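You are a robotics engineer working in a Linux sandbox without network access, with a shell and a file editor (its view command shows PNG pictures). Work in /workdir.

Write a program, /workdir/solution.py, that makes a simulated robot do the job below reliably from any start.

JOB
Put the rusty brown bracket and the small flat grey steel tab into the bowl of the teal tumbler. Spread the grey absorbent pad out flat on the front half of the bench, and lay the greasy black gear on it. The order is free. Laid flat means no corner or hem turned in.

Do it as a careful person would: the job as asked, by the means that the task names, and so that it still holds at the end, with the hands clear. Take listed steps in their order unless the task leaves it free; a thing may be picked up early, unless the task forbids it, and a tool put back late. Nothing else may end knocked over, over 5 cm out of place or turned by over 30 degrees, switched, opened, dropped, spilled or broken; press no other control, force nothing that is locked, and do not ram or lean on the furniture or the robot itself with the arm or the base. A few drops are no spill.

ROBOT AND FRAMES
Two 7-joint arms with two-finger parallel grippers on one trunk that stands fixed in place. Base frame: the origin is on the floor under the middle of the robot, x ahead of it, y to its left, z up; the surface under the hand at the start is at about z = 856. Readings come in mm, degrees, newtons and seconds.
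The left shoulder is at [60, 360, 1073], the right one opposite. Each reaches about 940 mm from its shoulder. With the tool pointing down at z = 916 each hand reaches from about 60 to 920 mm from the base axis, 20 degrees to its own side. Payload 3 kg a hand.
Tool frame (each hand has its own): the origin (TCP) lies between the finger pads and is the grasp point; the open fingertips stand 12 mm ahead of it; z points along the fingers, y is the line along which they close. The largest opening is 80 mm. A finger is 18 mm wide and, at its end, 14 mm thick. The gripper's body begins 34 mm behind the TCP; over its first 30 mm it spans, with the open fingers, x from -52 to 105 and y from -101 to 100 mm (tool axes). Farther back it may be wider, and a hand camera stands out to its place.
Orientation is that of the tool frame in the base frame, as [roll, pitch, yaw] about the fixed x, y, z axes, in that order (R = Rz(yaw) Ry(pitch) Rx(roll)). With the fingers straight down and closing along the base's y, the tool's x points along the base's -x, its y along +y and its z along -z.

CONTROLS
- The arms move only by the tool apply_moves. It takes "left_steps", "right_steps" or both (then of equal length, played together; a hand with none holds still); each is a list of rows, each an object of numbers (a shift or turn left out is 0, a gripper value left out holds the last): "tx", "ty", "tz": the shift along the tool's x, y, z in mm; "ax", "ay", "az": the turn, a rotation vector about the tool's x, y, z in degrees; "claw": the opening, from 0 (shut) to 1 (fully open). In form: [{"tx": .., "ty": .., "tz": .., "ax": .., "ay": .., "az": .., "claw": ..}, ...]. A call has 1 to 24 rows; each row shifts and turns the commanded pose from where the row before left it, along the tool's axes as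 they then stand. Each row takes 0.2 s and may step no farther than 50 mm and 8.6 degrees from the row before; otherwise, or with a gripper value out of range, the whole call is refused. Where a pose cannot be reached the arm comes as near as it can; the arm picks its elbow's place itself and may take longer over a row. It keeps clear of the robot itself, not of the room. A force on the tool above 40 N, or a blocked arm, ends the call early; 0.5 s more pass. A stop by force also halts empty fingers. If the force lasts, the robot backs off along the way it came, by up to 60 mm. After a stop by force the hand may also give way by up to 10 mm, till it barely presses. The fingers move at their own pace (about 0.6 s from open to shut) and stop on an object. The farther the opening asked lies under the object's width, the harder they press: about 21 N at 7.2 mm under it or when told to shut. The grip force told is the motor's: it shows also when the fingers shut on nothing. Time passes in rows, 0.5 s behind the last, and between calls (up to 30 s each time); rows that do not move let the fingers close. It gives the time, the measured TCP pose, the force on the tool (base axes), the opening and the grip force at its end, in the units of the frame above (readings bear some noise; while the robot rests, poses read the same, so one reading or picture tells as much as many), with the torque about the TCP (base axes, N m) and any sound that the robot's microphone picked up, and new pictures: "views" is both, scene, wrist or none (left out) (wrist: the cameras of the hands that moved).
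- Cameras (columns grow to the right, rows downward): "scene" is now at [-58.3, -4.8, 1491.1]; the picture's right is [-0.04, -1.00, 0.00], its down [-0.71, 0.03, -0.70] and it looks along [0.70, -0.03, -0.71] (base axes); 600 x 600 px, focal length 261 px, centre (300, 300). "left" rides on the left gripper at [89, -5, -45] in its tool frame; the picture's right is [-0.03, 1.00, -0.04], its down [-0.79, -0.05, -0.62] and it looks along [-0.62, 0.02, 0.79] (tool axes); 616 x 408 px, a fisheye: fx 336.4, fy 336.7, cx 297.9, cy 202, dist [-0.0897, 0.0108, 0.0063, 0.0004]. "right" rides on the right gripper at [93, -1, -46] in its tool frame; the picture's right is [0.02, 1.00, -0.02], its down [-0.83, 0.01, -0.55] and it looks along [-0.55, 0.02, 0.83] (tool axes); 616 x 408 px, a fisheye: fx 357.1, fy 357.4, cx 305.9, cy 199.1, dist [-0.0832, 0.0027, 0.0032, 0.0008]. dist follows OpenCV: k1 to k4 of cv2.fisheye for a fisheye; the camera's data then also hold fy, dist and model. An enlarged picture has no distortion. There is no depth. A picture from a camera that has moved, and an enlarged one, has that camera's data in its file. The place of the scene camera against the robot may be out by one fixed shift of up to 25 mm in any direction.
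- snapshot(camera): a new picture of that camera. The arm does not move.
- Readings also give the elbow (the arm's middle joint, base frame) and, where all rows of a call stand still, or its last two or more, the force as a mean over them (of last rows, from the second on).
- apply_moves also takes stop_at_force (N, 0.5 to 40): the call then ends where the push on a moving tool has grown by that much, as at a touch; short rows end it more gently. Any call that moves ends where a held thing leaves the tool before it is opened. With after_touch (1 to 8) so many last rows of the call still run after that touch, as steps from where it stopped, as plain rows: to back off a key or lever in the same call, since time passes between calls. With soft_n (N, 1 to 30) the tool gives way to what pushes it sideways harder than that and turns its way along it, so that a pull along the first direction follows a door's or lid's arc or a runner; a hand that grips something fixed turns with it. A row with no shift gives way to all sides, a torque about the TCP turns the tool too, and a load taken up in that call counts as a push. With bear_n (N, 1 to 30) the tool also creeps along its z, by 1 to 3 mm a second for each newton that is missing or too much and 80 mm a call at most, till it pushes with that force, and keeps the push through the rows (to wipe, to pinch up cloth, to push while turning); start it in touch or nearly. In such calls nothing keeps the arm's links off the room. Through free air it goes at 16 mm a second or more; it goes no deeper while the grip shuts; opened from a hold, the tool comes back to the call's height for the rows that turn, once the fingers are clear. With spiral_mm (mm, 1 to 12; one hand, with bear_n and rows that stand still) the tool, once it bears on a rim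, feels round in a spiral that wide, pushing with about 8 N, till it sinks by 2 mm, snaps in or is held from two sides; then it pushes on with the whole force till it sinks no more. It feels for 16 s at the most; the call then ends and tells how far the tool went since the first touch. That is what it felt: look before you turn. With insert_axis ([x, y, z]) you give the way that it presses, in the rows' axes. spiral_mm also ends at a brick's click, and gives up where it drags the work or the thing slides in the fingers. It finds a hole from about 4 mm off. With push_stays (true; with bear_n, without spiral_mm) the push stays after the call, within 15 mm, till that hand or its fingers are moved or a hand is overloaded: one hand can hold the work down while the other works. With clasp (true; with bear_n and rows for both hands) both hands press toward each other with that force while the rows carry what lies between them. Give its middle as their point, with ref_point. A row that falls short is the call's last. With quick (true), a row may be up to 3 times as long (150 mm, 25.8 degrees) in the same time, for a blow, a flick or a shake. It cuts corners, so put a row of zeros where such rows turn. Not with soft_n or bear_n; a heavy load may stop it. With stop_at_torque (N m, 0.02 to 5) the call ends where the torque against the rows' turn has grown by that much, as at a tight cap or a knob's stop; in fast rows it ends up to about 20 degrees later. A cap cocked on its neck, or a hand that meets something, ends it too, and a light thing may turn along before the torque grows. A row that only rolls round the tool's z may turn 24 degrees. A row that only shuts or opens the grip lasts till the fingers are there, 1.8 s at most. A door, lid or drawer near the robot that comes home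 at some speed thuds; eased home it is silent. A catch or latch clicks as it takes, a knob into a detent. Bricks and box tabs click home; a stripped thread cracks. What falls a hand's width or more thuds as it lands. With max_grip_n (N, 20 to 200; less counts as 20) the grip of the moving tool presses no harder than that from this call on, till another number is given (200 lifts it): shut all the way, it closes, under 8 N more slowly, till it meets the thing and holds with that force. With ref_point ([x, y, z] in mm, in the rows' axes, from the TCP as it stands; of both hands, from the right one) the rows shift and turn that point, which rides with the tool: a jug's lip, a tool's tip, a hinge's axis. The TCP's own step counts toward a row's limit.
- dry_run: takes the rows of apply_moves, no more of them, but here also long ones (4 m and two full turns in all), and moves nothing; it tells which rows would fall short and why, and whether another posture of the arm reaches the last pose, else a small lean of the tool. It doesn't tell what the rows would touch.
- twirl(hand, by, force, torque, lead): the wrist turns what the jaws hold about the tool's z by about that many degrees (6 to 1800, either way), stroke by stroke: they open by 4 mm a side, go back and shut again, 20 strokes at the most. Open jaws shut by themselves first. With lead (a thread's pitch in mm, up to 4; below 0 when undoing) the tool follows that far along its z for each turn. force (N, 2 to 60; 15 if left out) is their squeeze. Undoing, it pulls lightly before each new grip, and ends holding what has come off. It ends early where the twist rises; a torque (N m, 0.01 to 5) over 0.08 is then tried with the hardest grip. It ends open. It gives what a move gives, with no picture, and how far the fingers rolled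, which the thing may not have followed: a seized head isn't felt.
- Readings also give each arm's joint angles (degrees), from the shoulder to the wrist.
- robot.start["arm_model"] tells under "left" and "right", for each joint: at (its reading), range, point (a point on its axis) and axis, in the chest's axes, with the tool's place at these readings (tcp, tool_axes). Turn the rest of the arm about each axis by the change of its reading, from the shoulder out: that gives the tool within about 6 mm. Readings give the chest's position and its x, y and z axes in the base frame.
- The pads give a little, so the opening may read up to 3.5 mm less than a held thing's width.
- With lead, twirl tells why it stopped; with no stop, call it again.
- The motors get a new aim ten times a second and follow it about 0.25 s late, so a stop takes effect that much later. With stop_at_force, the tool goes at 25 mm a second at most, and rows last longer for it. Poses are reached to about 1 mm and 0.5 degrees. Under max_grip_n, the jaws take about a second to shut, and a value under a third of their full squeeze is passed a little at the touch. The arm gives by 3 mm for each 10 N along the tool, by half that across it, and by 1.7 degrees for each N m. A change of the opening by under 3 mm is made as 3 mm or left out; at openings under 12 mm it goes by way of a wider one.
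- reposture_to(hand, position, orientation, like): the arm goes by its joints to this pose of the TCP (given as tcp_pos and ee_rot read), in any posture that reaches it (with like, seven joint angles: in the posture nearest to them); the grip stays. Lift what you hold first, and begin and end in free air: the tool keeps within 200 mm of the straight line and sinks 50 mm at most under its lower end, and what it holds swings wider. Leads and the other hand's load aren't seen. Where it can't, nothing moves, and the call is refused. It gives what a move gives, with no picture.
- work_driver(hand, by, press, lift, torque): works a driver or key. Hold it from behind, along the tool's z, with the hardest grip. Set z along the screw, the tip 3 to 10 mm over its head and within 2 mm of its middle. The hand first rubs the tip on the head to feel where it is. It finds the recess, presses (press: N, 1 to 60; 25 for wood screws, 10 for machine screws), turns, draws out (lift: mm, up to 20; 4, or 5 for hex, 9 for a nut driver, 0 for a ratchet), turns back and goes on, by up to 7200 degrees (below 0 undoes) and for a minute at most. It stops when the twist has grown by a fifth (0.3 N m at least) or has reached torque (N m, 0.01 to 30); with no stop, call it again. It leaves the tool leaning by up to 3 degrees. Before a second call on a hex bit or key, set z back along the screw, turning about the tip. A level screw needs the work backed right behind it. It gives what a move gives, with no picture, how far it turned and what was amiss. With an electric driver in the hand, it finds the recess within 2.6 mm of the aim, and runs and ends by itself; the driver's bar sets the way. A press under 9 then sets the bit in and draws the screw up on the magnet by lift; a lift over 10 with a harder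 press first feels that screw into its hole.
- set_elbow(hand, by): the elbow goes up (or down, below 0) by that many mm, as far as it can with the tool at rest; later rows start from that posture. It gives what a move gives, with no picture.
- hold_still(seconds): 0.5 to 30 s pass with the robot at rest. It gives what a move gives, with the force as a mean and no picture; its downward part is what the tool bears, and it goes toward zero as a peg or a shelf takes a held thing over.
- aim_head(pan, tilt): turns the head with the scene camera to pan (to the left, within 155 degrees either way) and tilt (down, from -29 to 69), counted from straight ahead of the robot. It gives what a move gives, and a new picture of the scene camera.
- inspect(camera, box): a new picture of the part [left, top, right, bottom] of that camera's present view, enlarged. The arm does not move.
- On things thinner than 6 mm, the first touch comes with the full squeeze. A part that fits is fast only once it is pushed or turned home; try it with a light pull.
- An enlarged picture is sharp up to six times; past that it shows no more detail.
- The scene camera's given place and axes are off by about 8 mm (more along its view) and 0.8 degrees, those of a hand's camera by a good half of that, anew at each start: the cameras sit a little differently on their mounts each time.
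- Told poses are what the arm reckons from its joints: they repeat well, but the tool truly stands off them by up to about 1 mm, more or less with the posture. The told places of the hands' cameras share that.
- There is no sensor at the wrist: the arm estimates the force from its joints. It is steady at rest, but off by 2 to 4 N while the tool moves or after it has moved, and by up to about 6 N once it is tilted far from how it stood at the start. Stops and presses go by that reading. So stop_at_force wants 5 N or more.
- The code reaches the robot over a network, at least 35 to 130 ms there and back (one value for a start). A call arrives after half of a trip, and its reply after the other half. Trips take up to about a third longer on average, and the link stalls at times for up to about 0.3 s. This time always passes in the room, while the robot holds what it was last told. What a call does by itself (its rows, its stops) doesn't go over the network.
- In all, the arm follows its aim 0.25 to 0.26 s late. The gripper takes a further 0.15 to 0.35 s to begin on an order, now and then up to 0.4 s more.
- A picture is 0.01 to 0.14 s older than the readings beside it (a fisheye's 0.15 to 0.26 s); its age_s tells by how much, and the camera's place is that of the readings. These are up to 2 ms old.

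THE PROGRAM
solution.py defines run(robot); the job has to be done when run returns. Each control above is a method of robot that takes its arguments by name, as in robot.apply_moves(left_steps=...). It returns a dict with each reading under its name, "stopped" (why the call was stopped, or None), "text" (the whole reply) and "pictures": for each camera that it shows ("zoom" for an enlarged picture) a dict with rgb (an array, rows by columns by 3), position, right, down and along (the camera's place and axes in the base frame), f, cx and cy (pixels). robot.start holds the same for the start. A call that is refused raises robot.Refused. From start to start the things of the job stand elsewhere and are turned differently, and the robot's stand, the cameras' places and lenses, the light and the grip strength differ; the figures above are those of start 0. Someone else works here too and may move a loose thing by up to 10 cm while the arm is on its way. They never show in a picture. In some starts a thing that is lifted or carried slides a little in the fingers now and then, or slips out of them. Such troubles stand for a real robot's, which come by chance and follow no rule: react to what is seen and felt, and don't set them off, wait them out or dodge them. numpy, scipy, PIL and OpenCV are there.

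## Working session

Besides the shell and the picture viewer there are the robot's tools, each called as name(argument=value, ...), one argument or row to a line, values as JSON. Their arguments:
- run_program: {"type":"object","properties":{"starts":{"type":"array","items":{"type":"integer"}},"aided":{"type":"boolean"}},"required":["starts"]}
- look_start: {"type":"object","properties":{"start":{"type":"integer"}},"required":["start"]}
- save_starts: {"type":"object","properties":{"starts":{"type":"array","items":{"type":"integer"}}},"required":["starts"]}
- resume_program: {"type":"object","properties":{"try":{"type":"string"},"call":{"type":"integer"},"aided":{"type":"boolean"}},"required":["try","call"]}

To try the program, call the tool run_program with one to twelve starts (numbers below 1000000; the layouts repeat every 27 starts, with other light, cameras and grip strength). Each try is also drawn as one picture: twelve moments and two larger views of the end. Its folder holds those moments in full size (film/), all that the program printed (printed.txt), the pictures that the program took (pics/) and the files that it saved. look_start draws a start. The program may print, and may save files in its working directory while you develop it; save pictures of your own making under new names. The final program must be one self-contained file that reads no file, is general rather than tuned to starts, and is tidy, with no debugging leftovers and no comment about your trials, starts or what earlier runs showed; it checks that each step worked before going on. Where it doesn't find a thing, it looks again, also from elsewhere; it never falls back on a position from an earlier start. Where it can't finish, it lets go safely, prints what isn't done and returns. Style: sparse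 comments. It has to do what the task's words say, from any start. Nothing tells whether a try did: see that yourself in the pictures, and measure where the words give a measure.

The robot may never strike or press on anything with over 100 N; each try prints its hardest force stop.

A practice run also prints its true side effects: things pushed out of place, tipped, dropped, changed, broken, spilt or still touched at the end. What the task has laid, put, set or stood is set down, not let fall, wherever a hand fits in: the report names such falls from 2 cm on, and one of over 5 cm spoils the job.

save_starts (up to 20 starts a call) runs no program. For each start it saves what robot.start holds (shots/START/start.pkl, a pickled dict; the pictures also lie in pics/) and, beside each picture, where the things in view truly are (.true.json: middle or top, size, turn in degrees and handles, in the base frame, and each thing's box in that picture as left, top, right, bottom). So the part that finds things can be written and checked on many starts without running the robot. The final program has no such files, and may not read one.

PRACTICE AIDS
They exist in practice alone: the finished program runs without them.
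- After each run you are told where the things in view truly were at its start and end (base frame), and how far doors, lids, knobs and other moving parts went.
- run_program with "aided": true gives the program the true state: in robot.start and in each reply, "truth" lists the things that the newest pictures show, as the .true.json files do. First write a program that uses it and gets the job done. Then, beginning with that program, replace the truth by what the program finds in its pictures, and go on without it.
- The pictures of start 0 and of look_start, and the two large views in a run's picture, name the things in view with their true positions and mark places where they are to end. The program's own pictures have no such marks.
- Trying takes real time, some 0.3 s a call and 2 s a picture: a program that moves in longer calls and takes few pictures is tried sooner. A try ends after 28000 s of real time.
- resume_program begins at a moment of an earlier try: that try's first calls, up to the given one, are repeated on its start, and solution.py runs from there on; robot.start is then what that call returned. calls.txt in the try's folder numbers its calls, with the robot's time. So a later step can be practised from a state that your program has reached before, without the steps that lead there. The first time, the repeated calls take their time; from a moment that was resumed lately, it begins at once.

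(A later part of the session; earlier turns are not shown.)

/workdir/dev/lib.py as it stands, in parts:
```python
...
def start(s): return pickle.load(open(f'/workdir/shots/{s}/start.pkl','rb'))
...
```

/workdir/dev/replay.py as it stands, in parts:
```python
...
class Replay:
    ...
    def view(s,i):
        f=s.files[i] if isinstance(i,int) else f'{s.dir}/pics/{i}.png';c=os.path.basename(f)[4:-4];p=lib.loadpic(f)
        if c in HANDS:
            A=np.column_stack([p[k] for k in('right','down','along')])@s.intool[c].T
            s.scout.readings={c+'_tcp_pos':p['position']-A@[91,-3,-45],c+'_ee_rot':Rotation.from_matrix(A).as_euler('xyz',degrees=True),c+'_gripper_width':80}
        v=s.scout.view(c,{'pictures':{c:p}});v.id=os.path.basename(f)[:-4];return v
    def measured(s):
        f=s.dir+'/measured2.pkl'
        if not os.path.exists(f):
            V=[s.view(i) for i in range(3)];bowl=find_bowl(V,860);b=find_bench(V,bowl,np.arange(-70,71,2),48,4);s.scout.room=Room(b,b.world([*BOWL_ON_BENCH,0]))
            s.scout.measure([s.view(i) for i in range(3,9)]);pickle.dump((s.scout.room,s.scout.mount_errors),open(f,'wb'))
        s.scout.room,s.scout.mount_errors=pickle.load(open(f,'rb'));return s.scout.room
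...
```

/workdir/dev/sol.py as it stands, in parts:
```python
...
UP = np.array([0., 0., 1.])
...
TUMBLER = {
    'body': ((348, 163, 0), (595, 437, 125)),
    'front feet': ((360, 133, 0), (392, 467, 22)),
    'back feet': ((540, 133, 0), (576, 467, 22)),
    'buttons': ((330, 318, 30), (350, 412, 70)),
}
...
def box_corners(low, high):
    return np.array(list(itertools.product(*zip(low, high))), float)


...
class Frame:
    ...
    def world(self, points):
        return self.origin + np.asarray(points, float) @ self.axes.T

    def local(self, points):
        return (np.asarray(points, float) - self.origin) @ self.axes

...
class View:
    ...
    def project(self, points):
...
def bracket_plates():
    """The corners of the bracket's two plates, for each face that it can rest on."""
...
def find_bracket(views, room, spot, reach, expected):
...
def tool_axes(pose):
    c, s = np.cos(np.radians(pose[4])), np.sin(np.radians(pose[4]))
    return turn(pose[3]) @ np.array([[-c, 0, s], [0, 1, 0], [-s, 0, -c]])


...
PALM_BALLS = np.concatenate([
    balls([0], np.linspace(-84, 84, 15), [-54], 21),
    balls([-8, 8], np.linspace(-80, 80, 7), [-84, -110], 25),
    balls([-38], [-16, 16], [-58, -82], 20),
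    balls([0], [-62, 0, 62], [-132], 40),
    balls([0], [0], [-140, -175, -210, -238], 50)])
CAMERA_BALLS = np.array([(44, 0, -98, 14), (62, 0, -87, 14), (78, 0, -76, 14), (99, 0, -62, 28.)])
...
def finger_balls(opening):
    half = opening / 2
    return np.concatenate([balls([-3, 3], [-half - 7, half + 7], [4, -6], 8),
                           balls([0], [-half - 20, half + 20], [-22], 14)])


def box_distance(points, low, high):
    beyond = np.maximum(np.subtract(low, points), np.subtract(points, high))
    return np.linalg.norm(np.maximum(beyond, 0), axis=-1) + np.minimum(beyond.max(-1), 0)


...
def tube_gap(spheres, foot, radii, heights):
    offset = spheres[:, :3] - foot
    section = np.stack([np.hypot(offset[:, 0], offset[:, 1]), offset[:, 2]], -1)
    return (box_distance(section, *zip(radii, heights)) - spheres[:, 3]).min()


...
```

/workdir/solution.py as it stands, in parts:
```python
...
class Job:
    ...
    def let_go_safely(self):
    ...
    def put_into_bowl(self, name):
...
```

```bash
cd /workdir/dev; cat src/30_room.py src/50_arm.py; cat replay.py; cat deploy.sh build.sh
```

```text
# ---------------------------------------------------------------- the workplace

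def bowl_pixels(view, bench_z):
    """The yellow patch that sits on a teal body, or None."""
    teal = view.teal()
    best, best_share = None, 0.15
    for pixels in blobs(view.yellow(), 400):
        middle = view.on_level((pixels.min(0) + pixels.max(0)) / 2, bench_z + BOWL_FILL)
        under = Frame(middle).grid((-150, 150), (-150, 150), 10, 50 - BOWL_FILL)
        values, seen = view.sample(teal, under)
        if (values * seen).mean() > best_share:
            best, best_share = pixels, (values * seen).mean()
    return best


def find_bowl(views, bench_z):
    """The bowl's axis at bench level: the rays along its outline graze a cylinder."""
    heights = np.arange(BOWL_FOOT, BOWL_RIM, 3) + bench_z
    crossings, guesses = [], []
    for view in views:
        pixels = bowl_pixels(view, bench_z)
        if pixels is None:
            continue
        hull = cv2.convexHull(pixels.astype(np.int32))[:, 0]
        free = cv2.erode(view.clear.astype(np.uint8), np.ones((7, 7), np.uint8), borderValue=0)
        hull = hull[free[hull[:, 1], hull[:, 0]] > 0]
        crossings.append(np.stack([view.on_level(hull, z)[:, :2] for z in heights], 1))
        guesses.append(view.on_level((pixels.min(0) + pixels.max(0)) / 2, heights.mean())[:2])
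    if sum(map(len, crossings)) < 12:
        return None
    crossings = np.concatenate(crossings)

    def misses(centre):
        return np.linalg.norm(crossings - centre, axis=2).min(1) - BOWL_RADIUS

    centre = np.median(guesses, 0)
    for tolerance in (20, 3):
        centre = least_squares(misses, centre, loss='cauchy', f_scale=tolerance).x
    return np.array([*centre, bench_z]) if np.median(np.abs(misses(centre))) < 30 else None


def edge_score(views, bench, reach, step):
    """How well the top's outline fits, for each shift of the bench along u and along v."""
    shifts = np.arange(-reach, reach + step, step)
    across = np.arange(-reach - step, reach + 2 * step, step)
    scores = np.zeros((2, len(shifts)))
    edges = [(0, u, np.arange(-BENCH_LENGTH / 2, BENCH_LENGTH / 2, 4)) for u in (0, BENCH_DEPTH)]
    edges += [(1, v, np.arange(0, BENCH_DEPTH, 4)) for v in (-BENCH_LENGTH / 2, BENCH_LENGTH / 2)]
    for view, (axis, place, along) in itertools.product(views, edges):
        points = np.zeros((len(across), len(along), 3))
        points[..., axis], points[..., 1 - axis] = place + across[:, None], along
        values, seen = view.sample(view.rgb, bench.world(points))
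        values = np.log(values + 10)
        change = np.clip(values[2:] - values[:-2], -0.25, 0.25) * (seen[2:] & seen[:-2])[..., None]
        pieces = np.median(change.reshape(len(shifts), -1, 25, 3), 2)
        scores[axis] += np.linalg.norm(pieces, axis=2).sum(1)
    return shifts, cv2.GaussianBlur(scores, (5, 1), 0.8)


def fit_bench(views, guesses, reach, step):
    best, best_score = None, -1
    for guess in guesses:
        shifts, scores = edge_score(views, guess, reach, step)
        if scores.max(1).sum() > best_score:
            best_score = scores.max(1).sum()
            best = Frame(guess.world([*shifts[scores.argmax(1)], 0]), guess.yaw)
    return best


def find_bench(views, bowl, yaws, reach, step):
    """Searches for the top's edges round the tumbler, which is bolted to it."""
    guesses = [Frame(bowl - turn(yaw) @ [*BOWL_ON_BENCH, 0], yaw) for yaw in yaws]
    return fit_bench(views, guesses, reach, step)


def matched_stains(first, second, bench, search):
    """Pixels at which two views show the same stains of the bench top."""
    step, half = 1.5, 16
    grid = bench.grid((0, BENCH_DEPTH), (-BENCH_LENGTH / 2, BENCH_LENGTH / 2), step)
    textures, usable = [], True
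    for view, margin in ((first, half), (second, half + search)):
        values, seen = view.sample(np.log(view.grey + 10), grid)
        textures.append(np.clip(values - cv2.GaussianBlur(values, (0, 0), 4), -0.08, 0.08))
        seen &= np.linalg.norm(grid - view.position, axis=2) < 680
        usable &= cv2.erode(seen.astype(np.uint8), np.ones((2 * margin + 1,) * 2), borderValue=0) > 0
    here, there = [], []
    for row, column in np.argwhere(usable[::20, ::20]) * 20:
        patch, window = (texture[row - m:row + m + 1, column - m:column + m + 1]
                         for texture, m in zip(textures, (half, half + search)))
        likeness = cv2.matchTemplate(window, patch, cv2.TM_CCOEFF_NORMED)
        _, best, _, place = cv2.minMaxLoc(cv2.resize(likeness, None, fx=5, fy=5, interpolation=cv2.INTER_CUBIC))
        if best > 0.65:
            here.append(grid[row, column])
            there.append(here[-1] + bench.axes[:, :2] @ ((np.array(place[::-1]) - 2) / 5 - search) * step)
    return first.project(np.reshape(here, (-1, 3))), second.project(np.reshape(there, (-1, 3)))


def calibrate(views, bench, search):
    """The hand cameras' mounting errors and the bench's height that make all views agree on its top."""
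    pairs = [(a, b, *matched_stains(a, b, bench, search)) for a, b in itertools.combinations(views, 2)]
    if sum(len(pair[2]) for pair in pairs) < 30:
        raise Trouble('the views of the bench cannot be matched')

    def unpack(x):
        return dict(zip(HANDS, x[:12].reshape(2, 6) * MOUNT_PLAY)), BENCH_ROUGH_Z + 8 * x[12]

    def misses(x):
        errors, z = unpack(x)
        for view in views:
            view.correct(errors[view.camera])
        gaps = [(a.on_level(here, z) - b.on_level(there, z))[:, :2].ravel() for a, b, here, there in pairs]
        gaps = np.concatenate(gaps)
        return np.r_[np.sign(gaps) * np.sqrt(np.log1p(gaps ** 2)), x]

    fit = least_squares(misses, np.zeros(13))
    misses(fit.x)
    return unpack(fit.x)


def find_jug(views, bench):
    """The frame at the foot of the jug's purple label, with x pointing into the jug; or None."""
    sights = [(view, view.purple(), view.clear) for view in views]
    patches = [(len(pixels), view.on_level(pixels.mean(0), bench.origin[2] + 75) - 75 * UP)
               for view, purple, clear in sights for pixels in blobs(purple & clear, 300)]
    for _, spot in sorted(patches, key=lambda patch: -patch[0]):
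        if on_bench(bench, spot):
            match = silhouette_match(sights, spot, 150)
            place, score = climb(lambda x: match(Frame([*x[:2], spot[2]], x[2]).world([box_corners(*JUG_LABEL)])),
                                 (*spot[:2], bench.yaw), (20, 20, 20))
            if score > 0.6:
                return Frame([*place[:2], spot[2]], place[2])
    return None


# ---------------------------------------------------------------- arms and clearances

def tool_axes(pose):
    c, s = np.cos(np.radians(pose[4])), np.sin(np.radians(pose[4]))
    return turn(pose[3]) @ np.array([[-c, 0, s], [0, 1, 0], [-s, 0, -c]])


def at_height(pose, z):
    return np.array([*pose[:2], z, *pose[3:]])


def shifted(pose, by):
    return pose + [*by, 0, 0]


def backed_off(pose, z):
    """The pose drawn back along the fingers, up to this height."""
    along = tool_axes(pose)[:, 2]
    return shifted(pose, along * (z - pose[2]) / along[2])


def steps_between(a, b, step):
    count = max(1, np.linalg.norm(b[:3] - a[:3]) / step, np.linalg.norm(b[3:] - a[3:]) / 7)
    return np.linspace(a, b, int(np.ceil(count)) + 1)[1:]


def steps_along(poses, step):
    return np.vstack([poses[0], *(steps_between(a, b, step) for a, b in zip(poses, poses[1:]))])


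def balls(xs, ys, zs, radius):
    return np.array([(*centre, radius) for centre in itertools.product(xs, ys, zs)], float)


# The hand as balls (x, y, z, radius) in the tool frame.
PALM_BALLS = np.concatenate([
    balls([0], np.linspace(-84, 84, 15), [-54], 21),
    balls([-8, 8], np.linspace(-80, 80, 7), [-84, -110], 25),
    balls([-38], [-16, 16], [-58, -82], 20),
    balls([0], [-62, 0, 62], [-132], 40),
    balls([0], [0], [-140, -175, -210, -238], 50)])
CAMERA_BALLS = np.array([(44, 0, -98, 14), (62, 0, -87, 14), (78, 0, -76, 14), (99, 0, -62, 28.)])

Body = namedtuple('Body', 'links palm camera fingers')


def finger_balls(opening):
    half = opening / 2
    return np.concatenate([balls([-3, 3], [-half - 7, half + 7], [4, -6], 8),
                           balls([0], [-half - 20, half + 20], [-22], 14)])


def box_distance(points, low, high):
    beyond = np.maximum(np.subtract(low, points), np.subtract(points, high))
    return np.linalg.norm(np.maximum(beyond, 0), axis=-1) + np.minimum(beyond.max(-1), 0)


def box_gap(spheres, frame, boxes):
    low, high = np.swapaxes(boxes, 0, 1)
    return (box_distance(frame.local(spheres[:, None, :3]), low, high) - spheres[:, 3:]).min()


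def tube_gap(spheres, foot, radii, heights):
    offset = spheres[:, :3] - foot
    section = np.stack([np.hypot(offset[:, 0], offset[:, 1]), offset[:, 2]], -1)
    return (box_distance(section, *zip(radii, heights)) - spheres[:, 3]).min()


class Arm:
    """One arm's kinematics, to foresee where its links go while the tool follows a path."""

    STRAIGHT_ELBOW = 27

    def __init__(self, model, chest):
        self.at, self.limits = np.array(model['at']), np.array(model['range'])
        self.points, self.tcp = np.array(model['point']) + chest, np.array(model['tcp']) + chest
        self.axes = np.array(model['axis']) / np.linalg.norm(model['axis'], axis=1, keepdims=True)
        self.tool = np.array(model['tool_axes']).T
        self.shoulder = self.points[0]
        self.easy = np.array([0, 10, 0, 95, 0, 75, self.limits[6].mean()])
        tcp, tool = self.chain(self.easy)[:2]
        self.easy_place, self.easy_roll = tcp - self.shoulder, bearing(-tool[:, 0])

    def facing(self, point):
        return bearing(point[:2] - self.shoulder[:2])

    def pose(self, point, yaw, lean=0):
        """The pose with its yaw counted the way round that the wrist can turn."""
        middle = self.facing(point) + self.easy_roll
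        return np.array([*point, middle + wrap(yaw - middle), lean])

    def twist(self, pose):
        return abs(pose[3] - self.facing(pose) - self.easy_roll)

    def chain(self, joints):
        turns = Rotation.from_rotvec(self.axes * np.radians(joints - self.at)[:, None]).as_matrix()
        spin, shift, points, axes = np.eye(3), np.zeros(3), [], []
        for point, axis, local in zip(self.points, self.axes, turns):
            points.append(spin @ point + shift)
            axes.append(spin @ axis)
            spin = spin @ local
            shift = points[-1] - spin @ point
        return spin @ self.tcp + shift, spin @ self.tool, np.array(points), np.array(axes)

    def solve(self, joints, pose, free):
        """The nearest joint angles for a nearby pose, or None where there are none."""
        wanted = tool_axes(pose)
        for _ in range(8):
            tcp, tool, points, axes = self.chain(joints)
            twist = wanted @ tool.T
            error = np.r_[(pose[:3] - tcp) / 1000, (twist - twist.T)[[2, 0, 1], [1, 2, 0]] / 2]
            if np.abs(error).max() < 5e-4:
                return joints
            jacobian = np.hstack([np.cross(axes, tcp - points) / 1000, axes]).T * free
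            joints = joints + np.degrees(
                jacobian.T @ np.linalg.solve(jacobian @ jacobian.T + 1e-5 * np.eye(6), error))
        return None

    def follow(self, joints, poses, reserve=2, free=1):
        """The joint angles at each pose in turn; ends with None at the first one out of reach."""
        low, high = self.limits.T
        for pose in poses:
            joints = self.solve(joints, pose, free)
            if (joints is None or joints[3] < self.STRAIGHT_ELBOW + 2 * reserve
                    or np.minimum(joints - low, high - joints).min() < reserve):
                yield None
                return
            yield joints

    def posture(self, pose):
        """Joint angles for the pose with the elbow at its highest, or None."""
        facing = self.facing(pose)
        joints = np.r_[facing * self.axes[0, 2], self.easy[1:]]
        start = np.r_[self.shoulder + turn(facing) @ self.easy_place, facing + self.easy_roll, 0]
        return list(self.follow(joints, np.linspace(start, pose, 5)[1:], free=np.arange(7) != 2))[-1]

    def body(self, joints, tips):
        tcp, tool, points, axes = self.chain(joints)
        shoulder, upper, elbow, wrist = points[[0, 2, 3, 4]]
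        forearm = axes[4] * np.sign(axes[4] @ (elbow - wrist))
        links = [(*shoulder + (upper - shoulder) * t, 85) for t in (0.3, 0.65)]
        links += [(*elbow + axes[3] * side, 75) for side in (-50, 50)]
        links += [(*wrist + forearm * back, 68) for back in (200, 260, 320)]
        links += [(*wrist + forearm * back + axes[5] * side, 60)
                  for back in (0, 70, 140) for side in (back / 3 - 80, 0, 80 - back / 3)]
        return Body(np.array(links), *(np.column_stack([tcp + group[:, :3] @ tool.T, group[:, 3]])
                                       for group in (PALM_BALLS, CAMERA_BALLS, tips)))


class Room:
    """Where things are, as last seen."""

    def __init__(self, bench, bowl):
        self.bench, self.bowl = bench, bowl
        self.doubt = 35
        self.jug = bench, [((330, -BENCH_LENGTH / 2, 0), (BENCH_DEPTH, -100, 280))]
        self.parts, self.last_seen = {}, {}

    @property
    def z(self):
        return self.bench.origin[2]

    def lose(self, name, spot):
        self.parts[name], self.last_seen[name] = None, np.array([*spot[:2], self.z])

    def in_bowl(self, name):
        return bool(self.parts.get(name)) and self.parts[name].origin[2] > self.z + BOWL_FOOT

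    def grid_round(self, spot, reach, step):
        """A level grid over the bench, as far as it lies within reach of the spot."""
        middle = self.bench.local(spot)[:2]
        low, high = np.array(BENCH_TOP)[:, :2]
        ranges = zip(np.maximum(middle - reach, low - 30), np.minimum(middle + reach, high + 30))
        return self.bench.grid(*ranges, step)

    def unobstructed(self, view):
        clear = view.clear
        for frame, boxes in (self.jug, (self.bench, TUMBLER.values())):
            clear = clear & ~view.hits(frame.origin, frame.axes, boxes)
        return clear

    def gap(self, body, handled=None, in_bowl=False):
        """The least clearance of an arm. In the bowl the palm may come down to the rim."""
        whole = np.concatenate(body)
        gaps = [box_gap(whole, self.bench, list(FURNITURE.values())), box_gap(whole, *self.jug),
                box_gap(np.concatenate(body[:3]), self.bench, [BENCH_TOP])]
        if in_bowl:
            gaps.append(tube_gap(np.concatenate([body.links, body.camera, body.fingers]), self.bowl,
                                 (BOWL_RADIUS - BOWL_WALL, BOWL_RADIUS), (0, BOWL_RIM)))
        else:
            gaps.append(tube_gap(whole, self.bowl, (-BOWL_RADIUS, BOWL_RADIUS), (125, BOWL_RIM)))
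        for name, (radius, height) in BULK.items():
            if name != handled and self.parts.get(name):
                gaps.append(tube_gap(whole, self.parts[name].origin, (-radius, radius), (-50, height)))
        return min(gaps) - self.doubt


"""Offline views of a final-build run, from its saved pictures."""
import lib,glob,os,pickle
from sol import *
np.set_printoptions(precision=2,suppress=True,linewidth=200)
class Replay:
    def __init__(s,name):
        s.name=name;s.dir=f'/workdir/runs/{name}';s.files=sorted(glob.glob(s.dir+'/pics/*.png'))
        s.start={os.path.basename(f)[4:-4]:lib.loadpic(f) for f in s.files[:3]}
        s.scout=sc=Scout.__new__(Scout);sc.mount_errors={};sc.casts={c:colour_cast(p['rgb']) for c,p in s.start.items()}
        T=tool_axes([0,0,0,0,0]);s.intool={c:T.T@np.column_stack([s.start[c][k] for k in('right','down','along')]) for c in HANDS}
    def view(s,i):
        f=s.files[i] if isinstance(i,int) else f'{s.dir}/pics/{i}.png';c=os.path.basename(f)[4:-4];p=lib.loadpic(f)
        if c in HANDS:
            A=np.column_stack([p[k] for k in('right','down','along')])@s.intool[c].T
            s.scout.readings={c+'_tcp_pos':p['position']-A@[91,-3,-45],c+'_ee_rot':Rotation.from_matrix(A).as_euler('xyz',degrees=True),c+'_gripper_width':80}
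        v=s.scout.view(c,{'pictures':{c:p}});v.id=os.path.basename(f)[:-4];return v
    def measured(s):
        f=s.dir+'/measured2.pkl'
        if not os.path.exists(f):
            V=[s.view(i) for i in range(3)];bowl=find_bowl(V,860);b=find_bench(V,bowl,np.arange(-70,71,2),48,4);s.scout.room=Room(b,b.world([*BOWL_ON_BENCH,0]))
            s.scout.measure([s.view(i) for i in range(3,9)]);pickle.dump((s.scout.room,s.scout.mount_errors),open(f,'wb'))
        s.scout.room,s.scout.mount_errors=pickle.load(open(f,'rb'));return s.scout.room
def fits(name,views,room,spot,reach,expected=None,count=5):
    rims, turns, step, slack, least = OUTLINES[name]
    radius = np.abs(rims[0][1]).max()
    grid = room.grid_round(spot, reach + radius + 15, step)
    levels = {height: Edges(views, room, grid + height * UP, slack) for height in dict(rims)}
    def sides(place):
        support, seen = np.concatenate([levels[height].support(rim, *place) for height, rim in rims], 2)
        return support.mean(1) / np.maximum(seen.mean(1), 0.5)
    def score(place):
        s = np.sort(sides(place))[bool(expected):]
        return (s.mean() + s[0]) / 2
    scans = np.dstack([sum(levels[height].scan(rim, yaw) for height, rim in rims) for yaw in turns])
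    within = (np.linalg.norm((grid - spot)[..., :2], axis=2) < reach + 5) & on_bench(room.bench, grid)
    out=[]
    for cell in peaks(scans.max(2) * within, int(radius / step), count):
        p,sc=climb(score, (*grid[cell][:2], turns[scans[cell].argmax()]), (step, step, 2));out.append((sc,p,sides(p),scans[cell].max()/128))
    return out
#!/bin/sh
# usage: deploy.sh truth|log|final
cd /workdir/dev; ./build.sh
case $1 in
 truth) (cat sol.py; echo; echo "USE_TRUTH = True"; cat harness.py) > ../solution.py;;
 log) (cat sol.py; echo; echo "USE_TRUTH = False"; cat harness.py) > ../solution.py;;
 final) cp sol.py ../solution.py;;
esac
python -m py_compile ../solution.py; rm -rf ../__pycache__
#!/bin/sh
cat /workdir/dev/src/*.py > /workdir/dev/sol.py
```

View /workdir/runs/067_start7024/film.png

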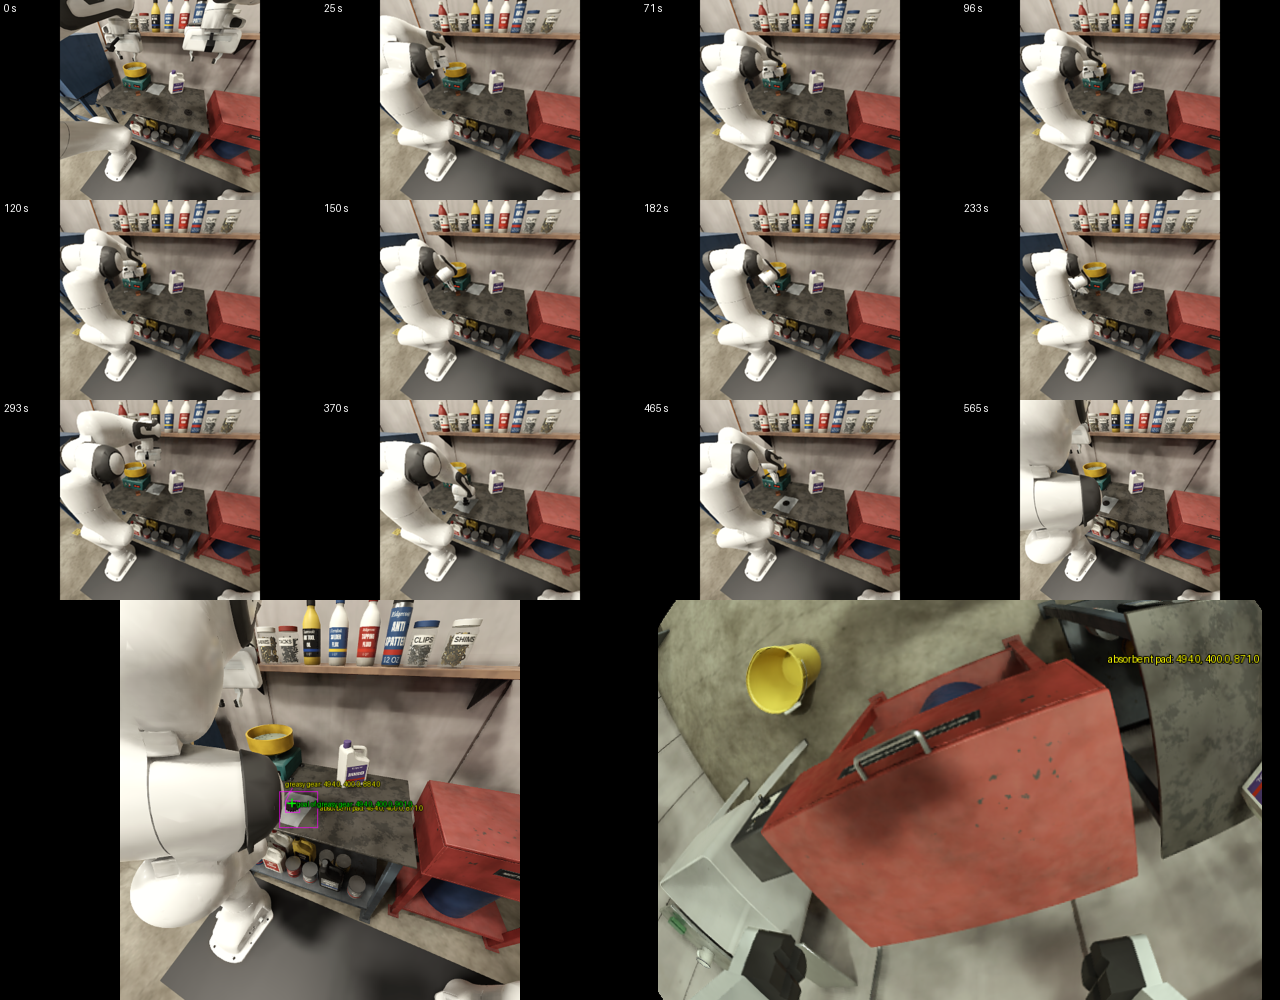

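```bash
cd /workdir/dev; cat > r20.py <<'E'
from replay import *
R=Replay('067_start7024'); room=R.measured()
print('bench',room.bench.origin,room.bench.yaw,'bowl',room.bowl, room.bench.local(room.bowl))
V=[R.view(i) for i in range(3,9)]
p=find_bracket(V,room,room.bench.world([300,0,0]),1100,None)
print(p.origin,p.yaw,p.face,room.bench.local(p.origin))
ims=[]
for i in (6,7,8,9,10,11):
    v=R.view(i)
    q=find_bracket([v],room,p.origin,14,p)
    print(v.id,q and (q.origin,q.yaw,q.face))
    im=np.clip(v.rgb,0,255).astype(np.uint8)
    c=v.project(p.origin+UP*15); x0,y0=(c-60).astype(int); x0=max(x0,0);y0=max(y0,0)
    cr=cv2.resize(im[y0:y0+120,x0:x0+120],(480,480),interpolation=cv2.INTER_CUBIC)
    for pl in p.world(bracket_plates()[p.face]):
        h=cv2.convexHull(np.rint((v.project(pl)-[x0,y0]+.5)*4-.5).astype(np.int32)); cv2.polylines(cr,[h],True,(0,255,0),1)
    ims.append(cr)
cv2.imwrite('a.png',np.vstack([np.hstack(ims[:3]),np.hstack(ims[3:])])[...,::-1])
E
OMP_NUM_THREADS=1 PYTHONDONTWRITEBYTECODE=1 timeout 500 python r20.py
```

```text
bench [342.59 359.68 869.84] 3.0 bowl [800.24 684.07 869.84] [474. 300.   0.]
[593.8  556.05 869.84] 135.92072754291414 leg [261.14 182.96   0.  ]
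011_left (array([593.57, 556.  , 869.84]), 135.96133646877598, 'leg')
014_left (array([593.96, 555.13, 869.84]), 138.2102434862471, 'leg')
017_left (array([594.07, 556.21, 869.84]), 136.95344457789673, 'leg')
020_left (array([593.88, 556.28, 869.84]), 134.2834826766861, 'leg')
031_left (array([593.76, 555.79, 869.84]), 135.89411425259829, 'leg')
034_left (array([593.38, 556.27, 869.84]), 134.58361516034427, 'leg')
```

View /workdir/runs/067_start7024/pics/020_left.png

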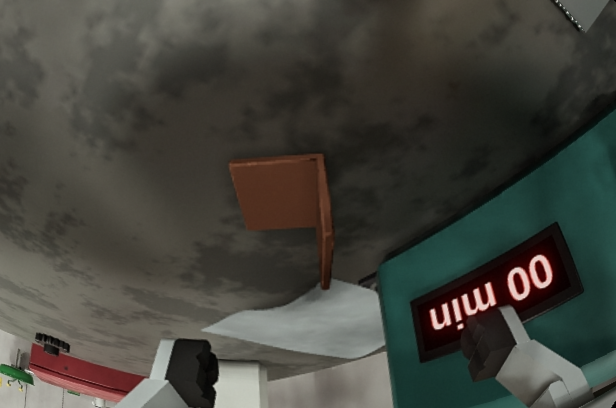

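```bash
cd /workdir/dev; cat harness.py; ls ../runs/067_start7024/film; cat ../runs/067_start7024/pics/020_left.json
```

```text
# ======== development harness ========
import pickle, traceback
np.set_printoptions(precision=1, suppress=True, linewidth=220)
NAMES = {'tab': 'burred tab', 'bracket': 'rusty bracket', 'gear': 'greasy gear', 'pad': 'absorbent pad'}
LOG = {'views': [], 'notes': [], 'calls': []}
TRACE = open('trace.txt', 'w')
def trace(*a): print(*a, file=TRACE, flush=True)
_view, _call, _note, _run = Scout.view, Hand.call, Scout.note, run
def view_(self, camera, reply):
    v = _view(self, camera, reply); p = dict(reply['pictures'][camera]); p['rgb'] = cv2.imencode('.png', p['rgb'])[1].tobytes()
    v.truth = {t['name']: t for t in reply.get('truth', []) if 'moves' not in t and (t['name'] != 'tumbler bowl' or 'top' in t)}; v.id = len(LOG['views'])
    LOG['views'].append(dict(camera=camera, picture=p, truth=v.truth, readings={k: x for k, x in self.readings.items() if k.startswith(camera)}))
    trace('   view', v.id, camera, {n: (v.truth[m]['centre'], v.truth[m].get('yaw'), v.truth[m].get('tilt')) for n, m in NAMES.items() if m in v.truth})
    return v
def call_(self, control, **k):
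    try: return _call(self, control, **k)
    finally:
        r = self.readings; rows = k.get(self.name + '_steps', []); p = self.pose
        extra = [l[:110] for l in r['text'].split('\n') if not l.startswith(('left', 'right', 'chest', 'head', 'time'))]
        trace(r['time_s'], self.name[0], len(rows), {a: b for a, b in k.items() if 'steps' not in a} or '', self.room.bench.local(p[:3]), p[3:] - [self.room.bench.yaw, 0], 'F', self.read('contact_force'), 'w', self.opening, 'q', self.read('joint angles').round().astype(int), extra or '')
def note_(self, name, views, spot, reach, expected=None):
    part = _note(self, name, views, spot, reach, expected)
    d = lambda p: p and (p.origin, p.yaw, p.size, p.face)
    LOG['notes'].append(dict(name=name, views=[v.id for v in views], spot=spot, reach=reach, expected=d(expected), found=d(part)))
    t = true_part(name, views)
    trace('   note', name, [v.id for v in views], reach, part and (self.room.bench.local(part.origin), round(part.yaw), part.size, part.face, getattr(part, 'score', '')), 'ERR' if t and part else '', (part.origin - t.origin, round(wrap(part.yaw - t.yaw, 360 if name == 'bracket' else 180))) if t and part else '')
    return part
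def true_part(name, views):
    for v in views[::-1]:
        t = v.truth.get(NAMES[name])
        if t and name == 'pad':
            c = np.array(t['own_corners']); a, b = (c[0] + c[1] - c[2] - c[3]) / 2, (c[1] + c[2] - c[0] - c[3]) / 2
            return Part([*c.mean(0)[:2], c[:, 2].min() - 1], bearing(a), (np.linalg.norm(a), np.linalg.norm(b)))
        if t: return Part([*t['centre'][:2], t['foot_top_z'][0]], t['yaw'], face='leg' if name == 'bracket' else 'flat')
_bowl, _measure, _hem = find_in_bowl, Scout.measure, hem_shows
def find_in_bowl(name, view, room):
    part = _bowl(name, view, room); t = true_part(name, [view]); LOG.setdefault('bowl', []).append((name, view.id))
    trace('   bowl', name, view.id, part and room.bench.local(part.origin), 'TRUE', t and room.bench.local(t.origin))
    return part
def measure2(self, views):
    _measure(self, views); r = self.room
    trace('   measured', r.bench.origin, r.bench.yaw, r.bench.local(r.bowl), r.bench.local(r.jug[0].origin), self.mount_errors)
Scout.view, Hand.call, Scout.note, Scout.measure = view_, call_, note_, measure2
if USE_TRUTH:
    def find_thing(name, views, room, spot, reach, expected=None):
        p = true_part(name, views)
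        return p if p and apart(p.origin, spot) < reach and abs(p.origin[2] - spot[2]) < 40 else None
    def measure_(self, views):
        T = {k: t for v in LOG['views'] for k, t in v['truth'].items()}; r = self.room
        o = np.array(T['cleaning bench']['top']); w = np.array(T['tumbler bowl']['top']); yaw = bearing(w - o) - bearing([310, 300])
        r.bench = Frame(o - heading(yaw) * 160, yaw); r.bowl = np.r_[w[:2], o[2]]; r.doubt = 0; j = T.get('degreaser jug')
        r.jug = (Frame([*j['centre'][:2], o[2]], j['yaw']) if j else Frame(r.bench.world([450, -250, 0])), [((-90, -90, 0), (90, 90, 275))])
    Scout.measure = measure_
def run(robot):
    try: _run(robot)
    finally: pickle.dump(LOG, open('log.pkl', 'wb'))
def hem_shows(view, room, hem):
    edges = Edges([view], room, room.grid_round(hem.origin, 120, 3) + 6 * UP, 4); line = 1j * np.linspace(-70, 70, 32)[None]
    s = np.array([edges.support(line, *hem.world([off, 0, 0])[:2], hem.yaw).mean((1, 2)) for off in (-45, -30, -15, -9, -3, 3, 9)])
    LOG.setdefault('hems', []).append((view.id, hem.origin, hem.yaw)); ok = _hem(view, room, hem)
    trace('   hem', view.id, ok, (s.T * 100).astype(int).tolist()); return ok
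00_0s.png
01_25s.png
02_71s.png
03_96s.png
04_120s.png
05_150s.png
06_182s.png
07_233s.png
08_293s.png
09_370s.png
10_465s.png
11_565s.png
{"position": [513.0, 656.7, 968.4], "right": [0.7424, 0.6678, 0.054], "down": [0.3746, -0.4805, 0.7929], "along": [0.5554, -0.5684, -0.6069], "f": 352.9, "cx": 302.3, "cy": 201.0, "fy": 353.2, "dist": [-0.0726, 0.0148, 0.002, 0.0006], "model": "fisheye", "age_s": 0.216}
```

```bash
cd /workdir/dev; ./deploy.sh log; cat >> ../solution.py <<'E'

def work_(self):
    for _ in range(2):
        try: self.put_into_bowl('bracket')
        except Trouble as t:
            print(t)
            r = self.scout.robot.snapshot(camera='left'); r = self.scout.robot.snapshot(camera='right'); r = self.scout.robot.snapshot(camera='scene')
            if _ == 0: self.let_go_safely()
    return []
Job.work = work_
E
```

```text
(no output)
```

run_program(
  starts=[7024],
)

```text
start 7024: the program ran to its end; ended at 84 s after 38 calls; force stops 0; side effects: gear a lies mostly off the cloth; picture: runs/068_start7024/film.png
truly, at the start (base frame, mm): rusty bracket middle [592.0, 557.0, 889.0], turned 134.0 degrees; burred tab middle [595.0, 732.0, 871.0], turned -70.0 degrees; absorbent pad middle [778.0, 415.0, 871.0], its own corners [[884.0, 321.0, 870.0], [892.0, 496.0, 870.0], [675.0, 506.0, 870.0], [668.0, 329.0, 870.0]], 100% lying open; cleaning bench top [502.0, 369.0, 869.0], turned -87.0 degrees; greasy gear middle [524.0, -18.0, 883.0], turned -105.0 degrees
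truly, at the end (base frame, mm): rusty bracket middle [592.0, 557.0, 889.0], turned 134.0 degrees; absorbent pad middle [778.0, 415.0, 871.0], its own corners [[884.0, 321.0, 870.0], [892.0, 496.0, 870.0], [675.0, 506.0, 870.0], [668.0, 329.0, 870.0]], 100% lying open; cleaning bench top [502.0, 369.0, 869.0], turned -87.0 degrees; greasy gear middle [524.0, -18.0, 883.0], turned -105.0 degrees; tumbler bowl middle [796.0, 684.0, 1049.0], slid to 0.0 (shut -6.0, open 6.0)
truly, parts that move: tumbler stop button slides from 0 (shut) to 5 (open) mm: -0 at the start, -0 to -0 on the way, -0 at the end; tumbler start button slides from 0 (shut) to 5 (open) mm: -0 at the start, -0 to -0 on the way, -0 at the end; tumbler bowl slides from -6 (shut) to 6 (open) mm: 0 at the start, 0 to 0 on the way, 0 at the end
the hand met something on the way down
the hand met something on the way down
The job is done.
```

```bash
cd /workdir/dev; ./deploy.sh final; cat ../runs/068_start7024/trace.txt | tail -42; ls ../runs/068_start7024/pics
```

```text
14.4 l 1 {'views': 'wrist'} [ 169.  -280.1  303.7] [ 50.3 -15.1] F [-1.2  0.9  0.2] w 80.0 q [  2   0  24 105  15  78  76] 
   view 5 left {}
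18.4 l 16  [119.  341.1 296.1] [-49.8  -0.1] F [0.4 1.6 1. ] w 80.0 q [-13 -10 -26 117  -5  73 -83] 
19.2 l 1 {'views': 'wrist'} [118.9 341.4 295.6] [-49.8  -0.1] F [0.4 1.1 0.7] w 80.0 q [-13 -10 -26 117  -5  73 -83] 
   view 6 left {}
21.7 l 9  [ 52.8 279.8 343.6] [-0.3 20.1] F [ 0.9  0.3 -0.6] w 80.0 q [-24 -37 -17 138   1  61 -35] 
22.5 l 1 {'views': 'wrist'} [ 52.8 279.9 343.5] [-0.4 20. ] F [ 0.6  0.6 -0.6] w 80.0 q [-24 -37 -17 138   1  61 -35] 
   view 7 left {}
25.2 l 10  [169.1 279.2 304.2] [ 50.1 -15.3] F [-0.9 -0.1  0.3] w 80.0 q [-28   2  -6 101   5  92  19] 
26.0 l 1 {'views': 'wrist'} [169.1 279.1 304.3] [ 50.  -15.2] F [-0.9  0.   0.5] w 80.0 q [-28   2  -6 101   5  92  19] 
   view 8 left {}
   measured [342.3 359.6 869.6] 3.0 [474. 300.   0.] [ 435.9 -241.2    0. ] {'left': array([-2.7,  4.6, -3.9,  0.3, -0. , -0.1]), 'right': array([-0.,  0.,  0.,  0.,  0.,  0.])}
   note pad [3, 4, 5, 6, 7, 8] 1100 (array([438.9,  31.5,   0. ]), 178, array([216., 176.]), 'flat', '')  
   note bracket [3, 4, 5, 6, 7, 8] 1100 (array([261., 183.,   0.]), 136, array([0., 0.]), 'leg', '')  
   note gear [3, 4, 5, 6, 7, 8] 1100 (array([ 162.2, -387.1,    0. ]), 10, array([0., 0.]), 'flat', '')  
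   note tab [3, 4, 5, 6, 7, 8] 1100 (array([272.8, 357.8,   0. ]), 113, array([0., 0.]), 'flat', '')  
50.3 l 16  [254.5 216.5  91. ] [-46.7  22. ] F [0.  0.1 0.7] w 80.0 q [-27  10  -1 125  32  42 -95] 
51.1 l 1 {'views': 'wrist'} [254.4 216.3  89.9] [-46.6  22. ] F [-0.2  0.1  0.9] w 80.0 q [-27  10  -1 125  32  42 -95] 
   view 9 left {}
   note bracket [9] 14 (array([261.6, 183.3,   0. ]), 134, array([0., 0.]), 'leg', '')  
53.0 l 3  [254.6 216.1  90.3] [-46.7  22.3] F [-1.5  1.8  0.7] w 35.9 q [-27  10  -1 125  33  42 -95] 
54.0 l 2  [256.2 217.7  89.6] [-48.6  21.6] F [-0.5  0.8 -0.2] w 35.9 q [-27  11  -1 124  31  43 -96] 
56.6 l 13 {'stop_at_force': 8} [267.1 203.7  53.8] [-48.8  21.9] F [-2.6  0.8 -1.5] w 35.9 q [-26  15   1 124  34  38 -98] ['stopped in row 10 (left hand): the force on the tool changed by as much as was asked; the commanded pose now l']
58.5 l 24 {'stop_at_force': 6} [267.1 202.6  50.3] [-48.6  22.2] F [-2.   1.  -0.3] w 35.9 q [-26  16   1 124  35  38 -98] ['stopped in row 6 (left hand): the force on the tool changed by as much as was asked; the commanded pose now li']
60.1 l 4  [257.3 215.4  89.7] [-48.7  22.1] F [ 0.6  0.6 -0.5] w 35.9 q [-27  11  -1 124  32  43 -96] 
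64.4 l 5  [245.3 183.  180.4] [-42.   -2.7] F [-0.3  0.8  1.1] w 35.9 q [-18   3  -2 118  -3  60 -58] 
65.6 l 3  [246.  220.7 248.1] [-40.3  -4.8] F [-1.3 -1.1  0.4] w 35.9 q [-20   3  -3 107  -4  72 -59] 
67.5 l 3  [246.1 220.4 248. ] [-40.3  -4.9] F [-1.2 -1.2  0.2] w 79.6 q [-20   3  -3 107  -4  72 -59] 
68.3 l 1 {'views': 'wrist'} [246.1 220.4 248. ] [-40.3  -4.9] F [-1.2 -1.3  0.4] w 79.6 q [-20   3  -3 107  -4  72 -59] 
   view 10 left {}
71.7 l 13  [265.1 192.3 187.4] [40.2 -4.7] F [-0.8  1.2  1.4] w 79.6 q [-16   8  -6 110   3  67  20] 
72.5 l 1 {'views': 'wrist'} [265.1 192.2 187.4] [40.1 -4.8] F [-0.6  1.4  1. ] w 79.6 q [-16   8  -6 110   3  67  20] 
   view 11 left {}
   note bracket [10, 11] 180 (array([261. , 183.3,   0. ]), 135, array([0., 0.]), 'leg', '')  
76.7 l 15  [255.  217.5  90.3] [-47.7  21.9] F [-0.1 -0.9  0.5] w 79.6 q [-27  10   0 125  32  43 -96] 
77.5 l 1 {'views': 'wrist'} [254.8 217.4  90.5] [-47.6  21.9] F [ 0.  -0.7  0.4] w 79.6 q [-27  10   0 125  32  43 -95] 
   view 12 left {}
   note bracket [12] 14 (array([261.3, 183.1,   0. ]), 134, array([0., 0.]), 'leg', '')  
79.2 l 3  [254.8 217.4  90.5] [-47.6  21.9] F [-0.1 -0.8  0.2] w 36.3 q [-27  10   0 125  32  43 -95] 
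80.2 l 2  [255.3 216.5  90.3] [-48.6  21.9] F [-0.3 -0.1  0.4] w 36.3 q [-27  10   0 124  32  43 -96] 
83.0 l 14 {'stop_at_force': 8} [267.4 202.7  50.9] [-48.4  21.9] F [-12.2  -1.4   5.8] w 36.3 q [-26  15   1 124  34  38 -98] ['stopped in row 11 (left hand): the force on the tool changed by as much as was asked; the commanded pose now l']
84.2 l 24 {'stop_at_force': 6} [267.3 202.8  49.9] [-48.5  21.9] F [-0.6  2.4 -1.1] w 36.3 q [-26  16   1 124  34  38 -98] ['stopped in row 3 (left hand): the force on the tool changed by as much as was asked; the commanded pose now li']
000_left.json
000_left.png
000_right.json
000_right.png
000_scene.json
000_scene.png
004_left.json
004_left.png
006_left.json
006_left.png
009_left.json
009_left.png
011_left.json
011_left.png
014_left.json
014_left.png
017_left.json
017_left.png
020_left.json
020_left.png
026_left.json
026_left.png
027_right.json
027_right.png
028_scene.json
028_scene.png
034_left.json
034_left.png
037_left.json
037_left.png
040_left.json
040_left.png
046_left.json
046_left.png
047_right.json
047_right.png
048_scene.json
048_scene.png
```

```bash
cd /workdir/dev; cat > r21.py <<'E'
from replay import *
R=Replay('068_start7024'); room=R.measured()
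import pickle
st=pickle.load(open(glob.glob('/workdir/shots/*/start.pkl')[0],'rb'))
b=room.bench
pose=np.r_[b.world([267.4,202.7,50.9]),b.yaw-48.4,21.9]
A=tool_axes(pose)
for nm,g in (('palm',PALM_BALLS),('cam',CAMERA_BALLS),('fing',finger_balls(36))):
    W=np.column_stack([pose[:3]+g[:,:3]@A.T,g[:,3]])
    for k,box in TUMBLER.items():
        d=box_distance(b.local(W[:,:3]),*box)-W[:,3]; i=d.argmin(); print(nm,k,d[i].round(1),g[i],b.local(W[i,:3]))
    print(nm,'bowl',tube_gap(W,room.bowl,(-134,134),(125,250)))
ims=[]
for n in ('026_left','046_left','034_left','037_left','014_left','017_left'):
    v=R.view(n); im=np.clip(v.rgb,0,255).astype(np.uint8).copy()
    for k,box in TUMBLER.items():
        c=box_corners(*box)
        for i,j in itertools.combinations(range(8),2):
            if (c[i]!=c[j]).sum()==1:
                pts=v.project(b.world(np.linspace(c[i],c[j],30))); cv2.polylines(im,[np.rint(pts).astype(np.int32)],False,(255,0,255),1)
    ims.append(im)
cv2.imwrite('a.png',np.vstack([np.hstack(ims[i:i+2]) for i in (0,2,4)])[...,::-1])
E
OMP_NUM_THREADS=1 PYTHONDONTWRITEBYTECODE=1 timeout 500 python r21.py
```

```text
palm body 10.2 [  0.  84. -54.  21.] [316.84 273.53 101.  ]
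palm front feet 69.0 [  0.  84. -54.  21.] [316.84 273.53 101.  ]
palm back feet 215.7 [  0.  84. -54.  21.] [316.84 273.53 101.  ]
palm buttons 34.8 [  0.  84. -54.  21.] [316.84 273.53 101.  ]
palm bowl 5.763260778662442
cam body 118.0 [ 44.   0. -98.  14.] [216.03 260.56 125.42]
cam front feet 148.0 [ 99.   0. -62.  28.] [191.06 288.68  71.5 ]
cam back feet 324.4 [ 99.   0. -62.  28.] [191.06 288.68  71.5 ]
cam buttons 114.0 [ 99.   0. -62.  28.] [191.06 288.68  71.5 ]
cam bowl 112.97005172034108
fing body 43.6 [  0.  38. -22.  14.] [290.37 234.07  71.31]
fing front feet 67.8 [-3. 25.  4.  8.] [288.93 216.1   48.31]
fing back feet 240.5 [  0.  38. -22.  14.] [290.37 234.07  71.31]
fing buttons 78.8 [  0.  38. -22.  14.] [290.37 234.07  71.31]
fing bowl 67.34374903357873
```

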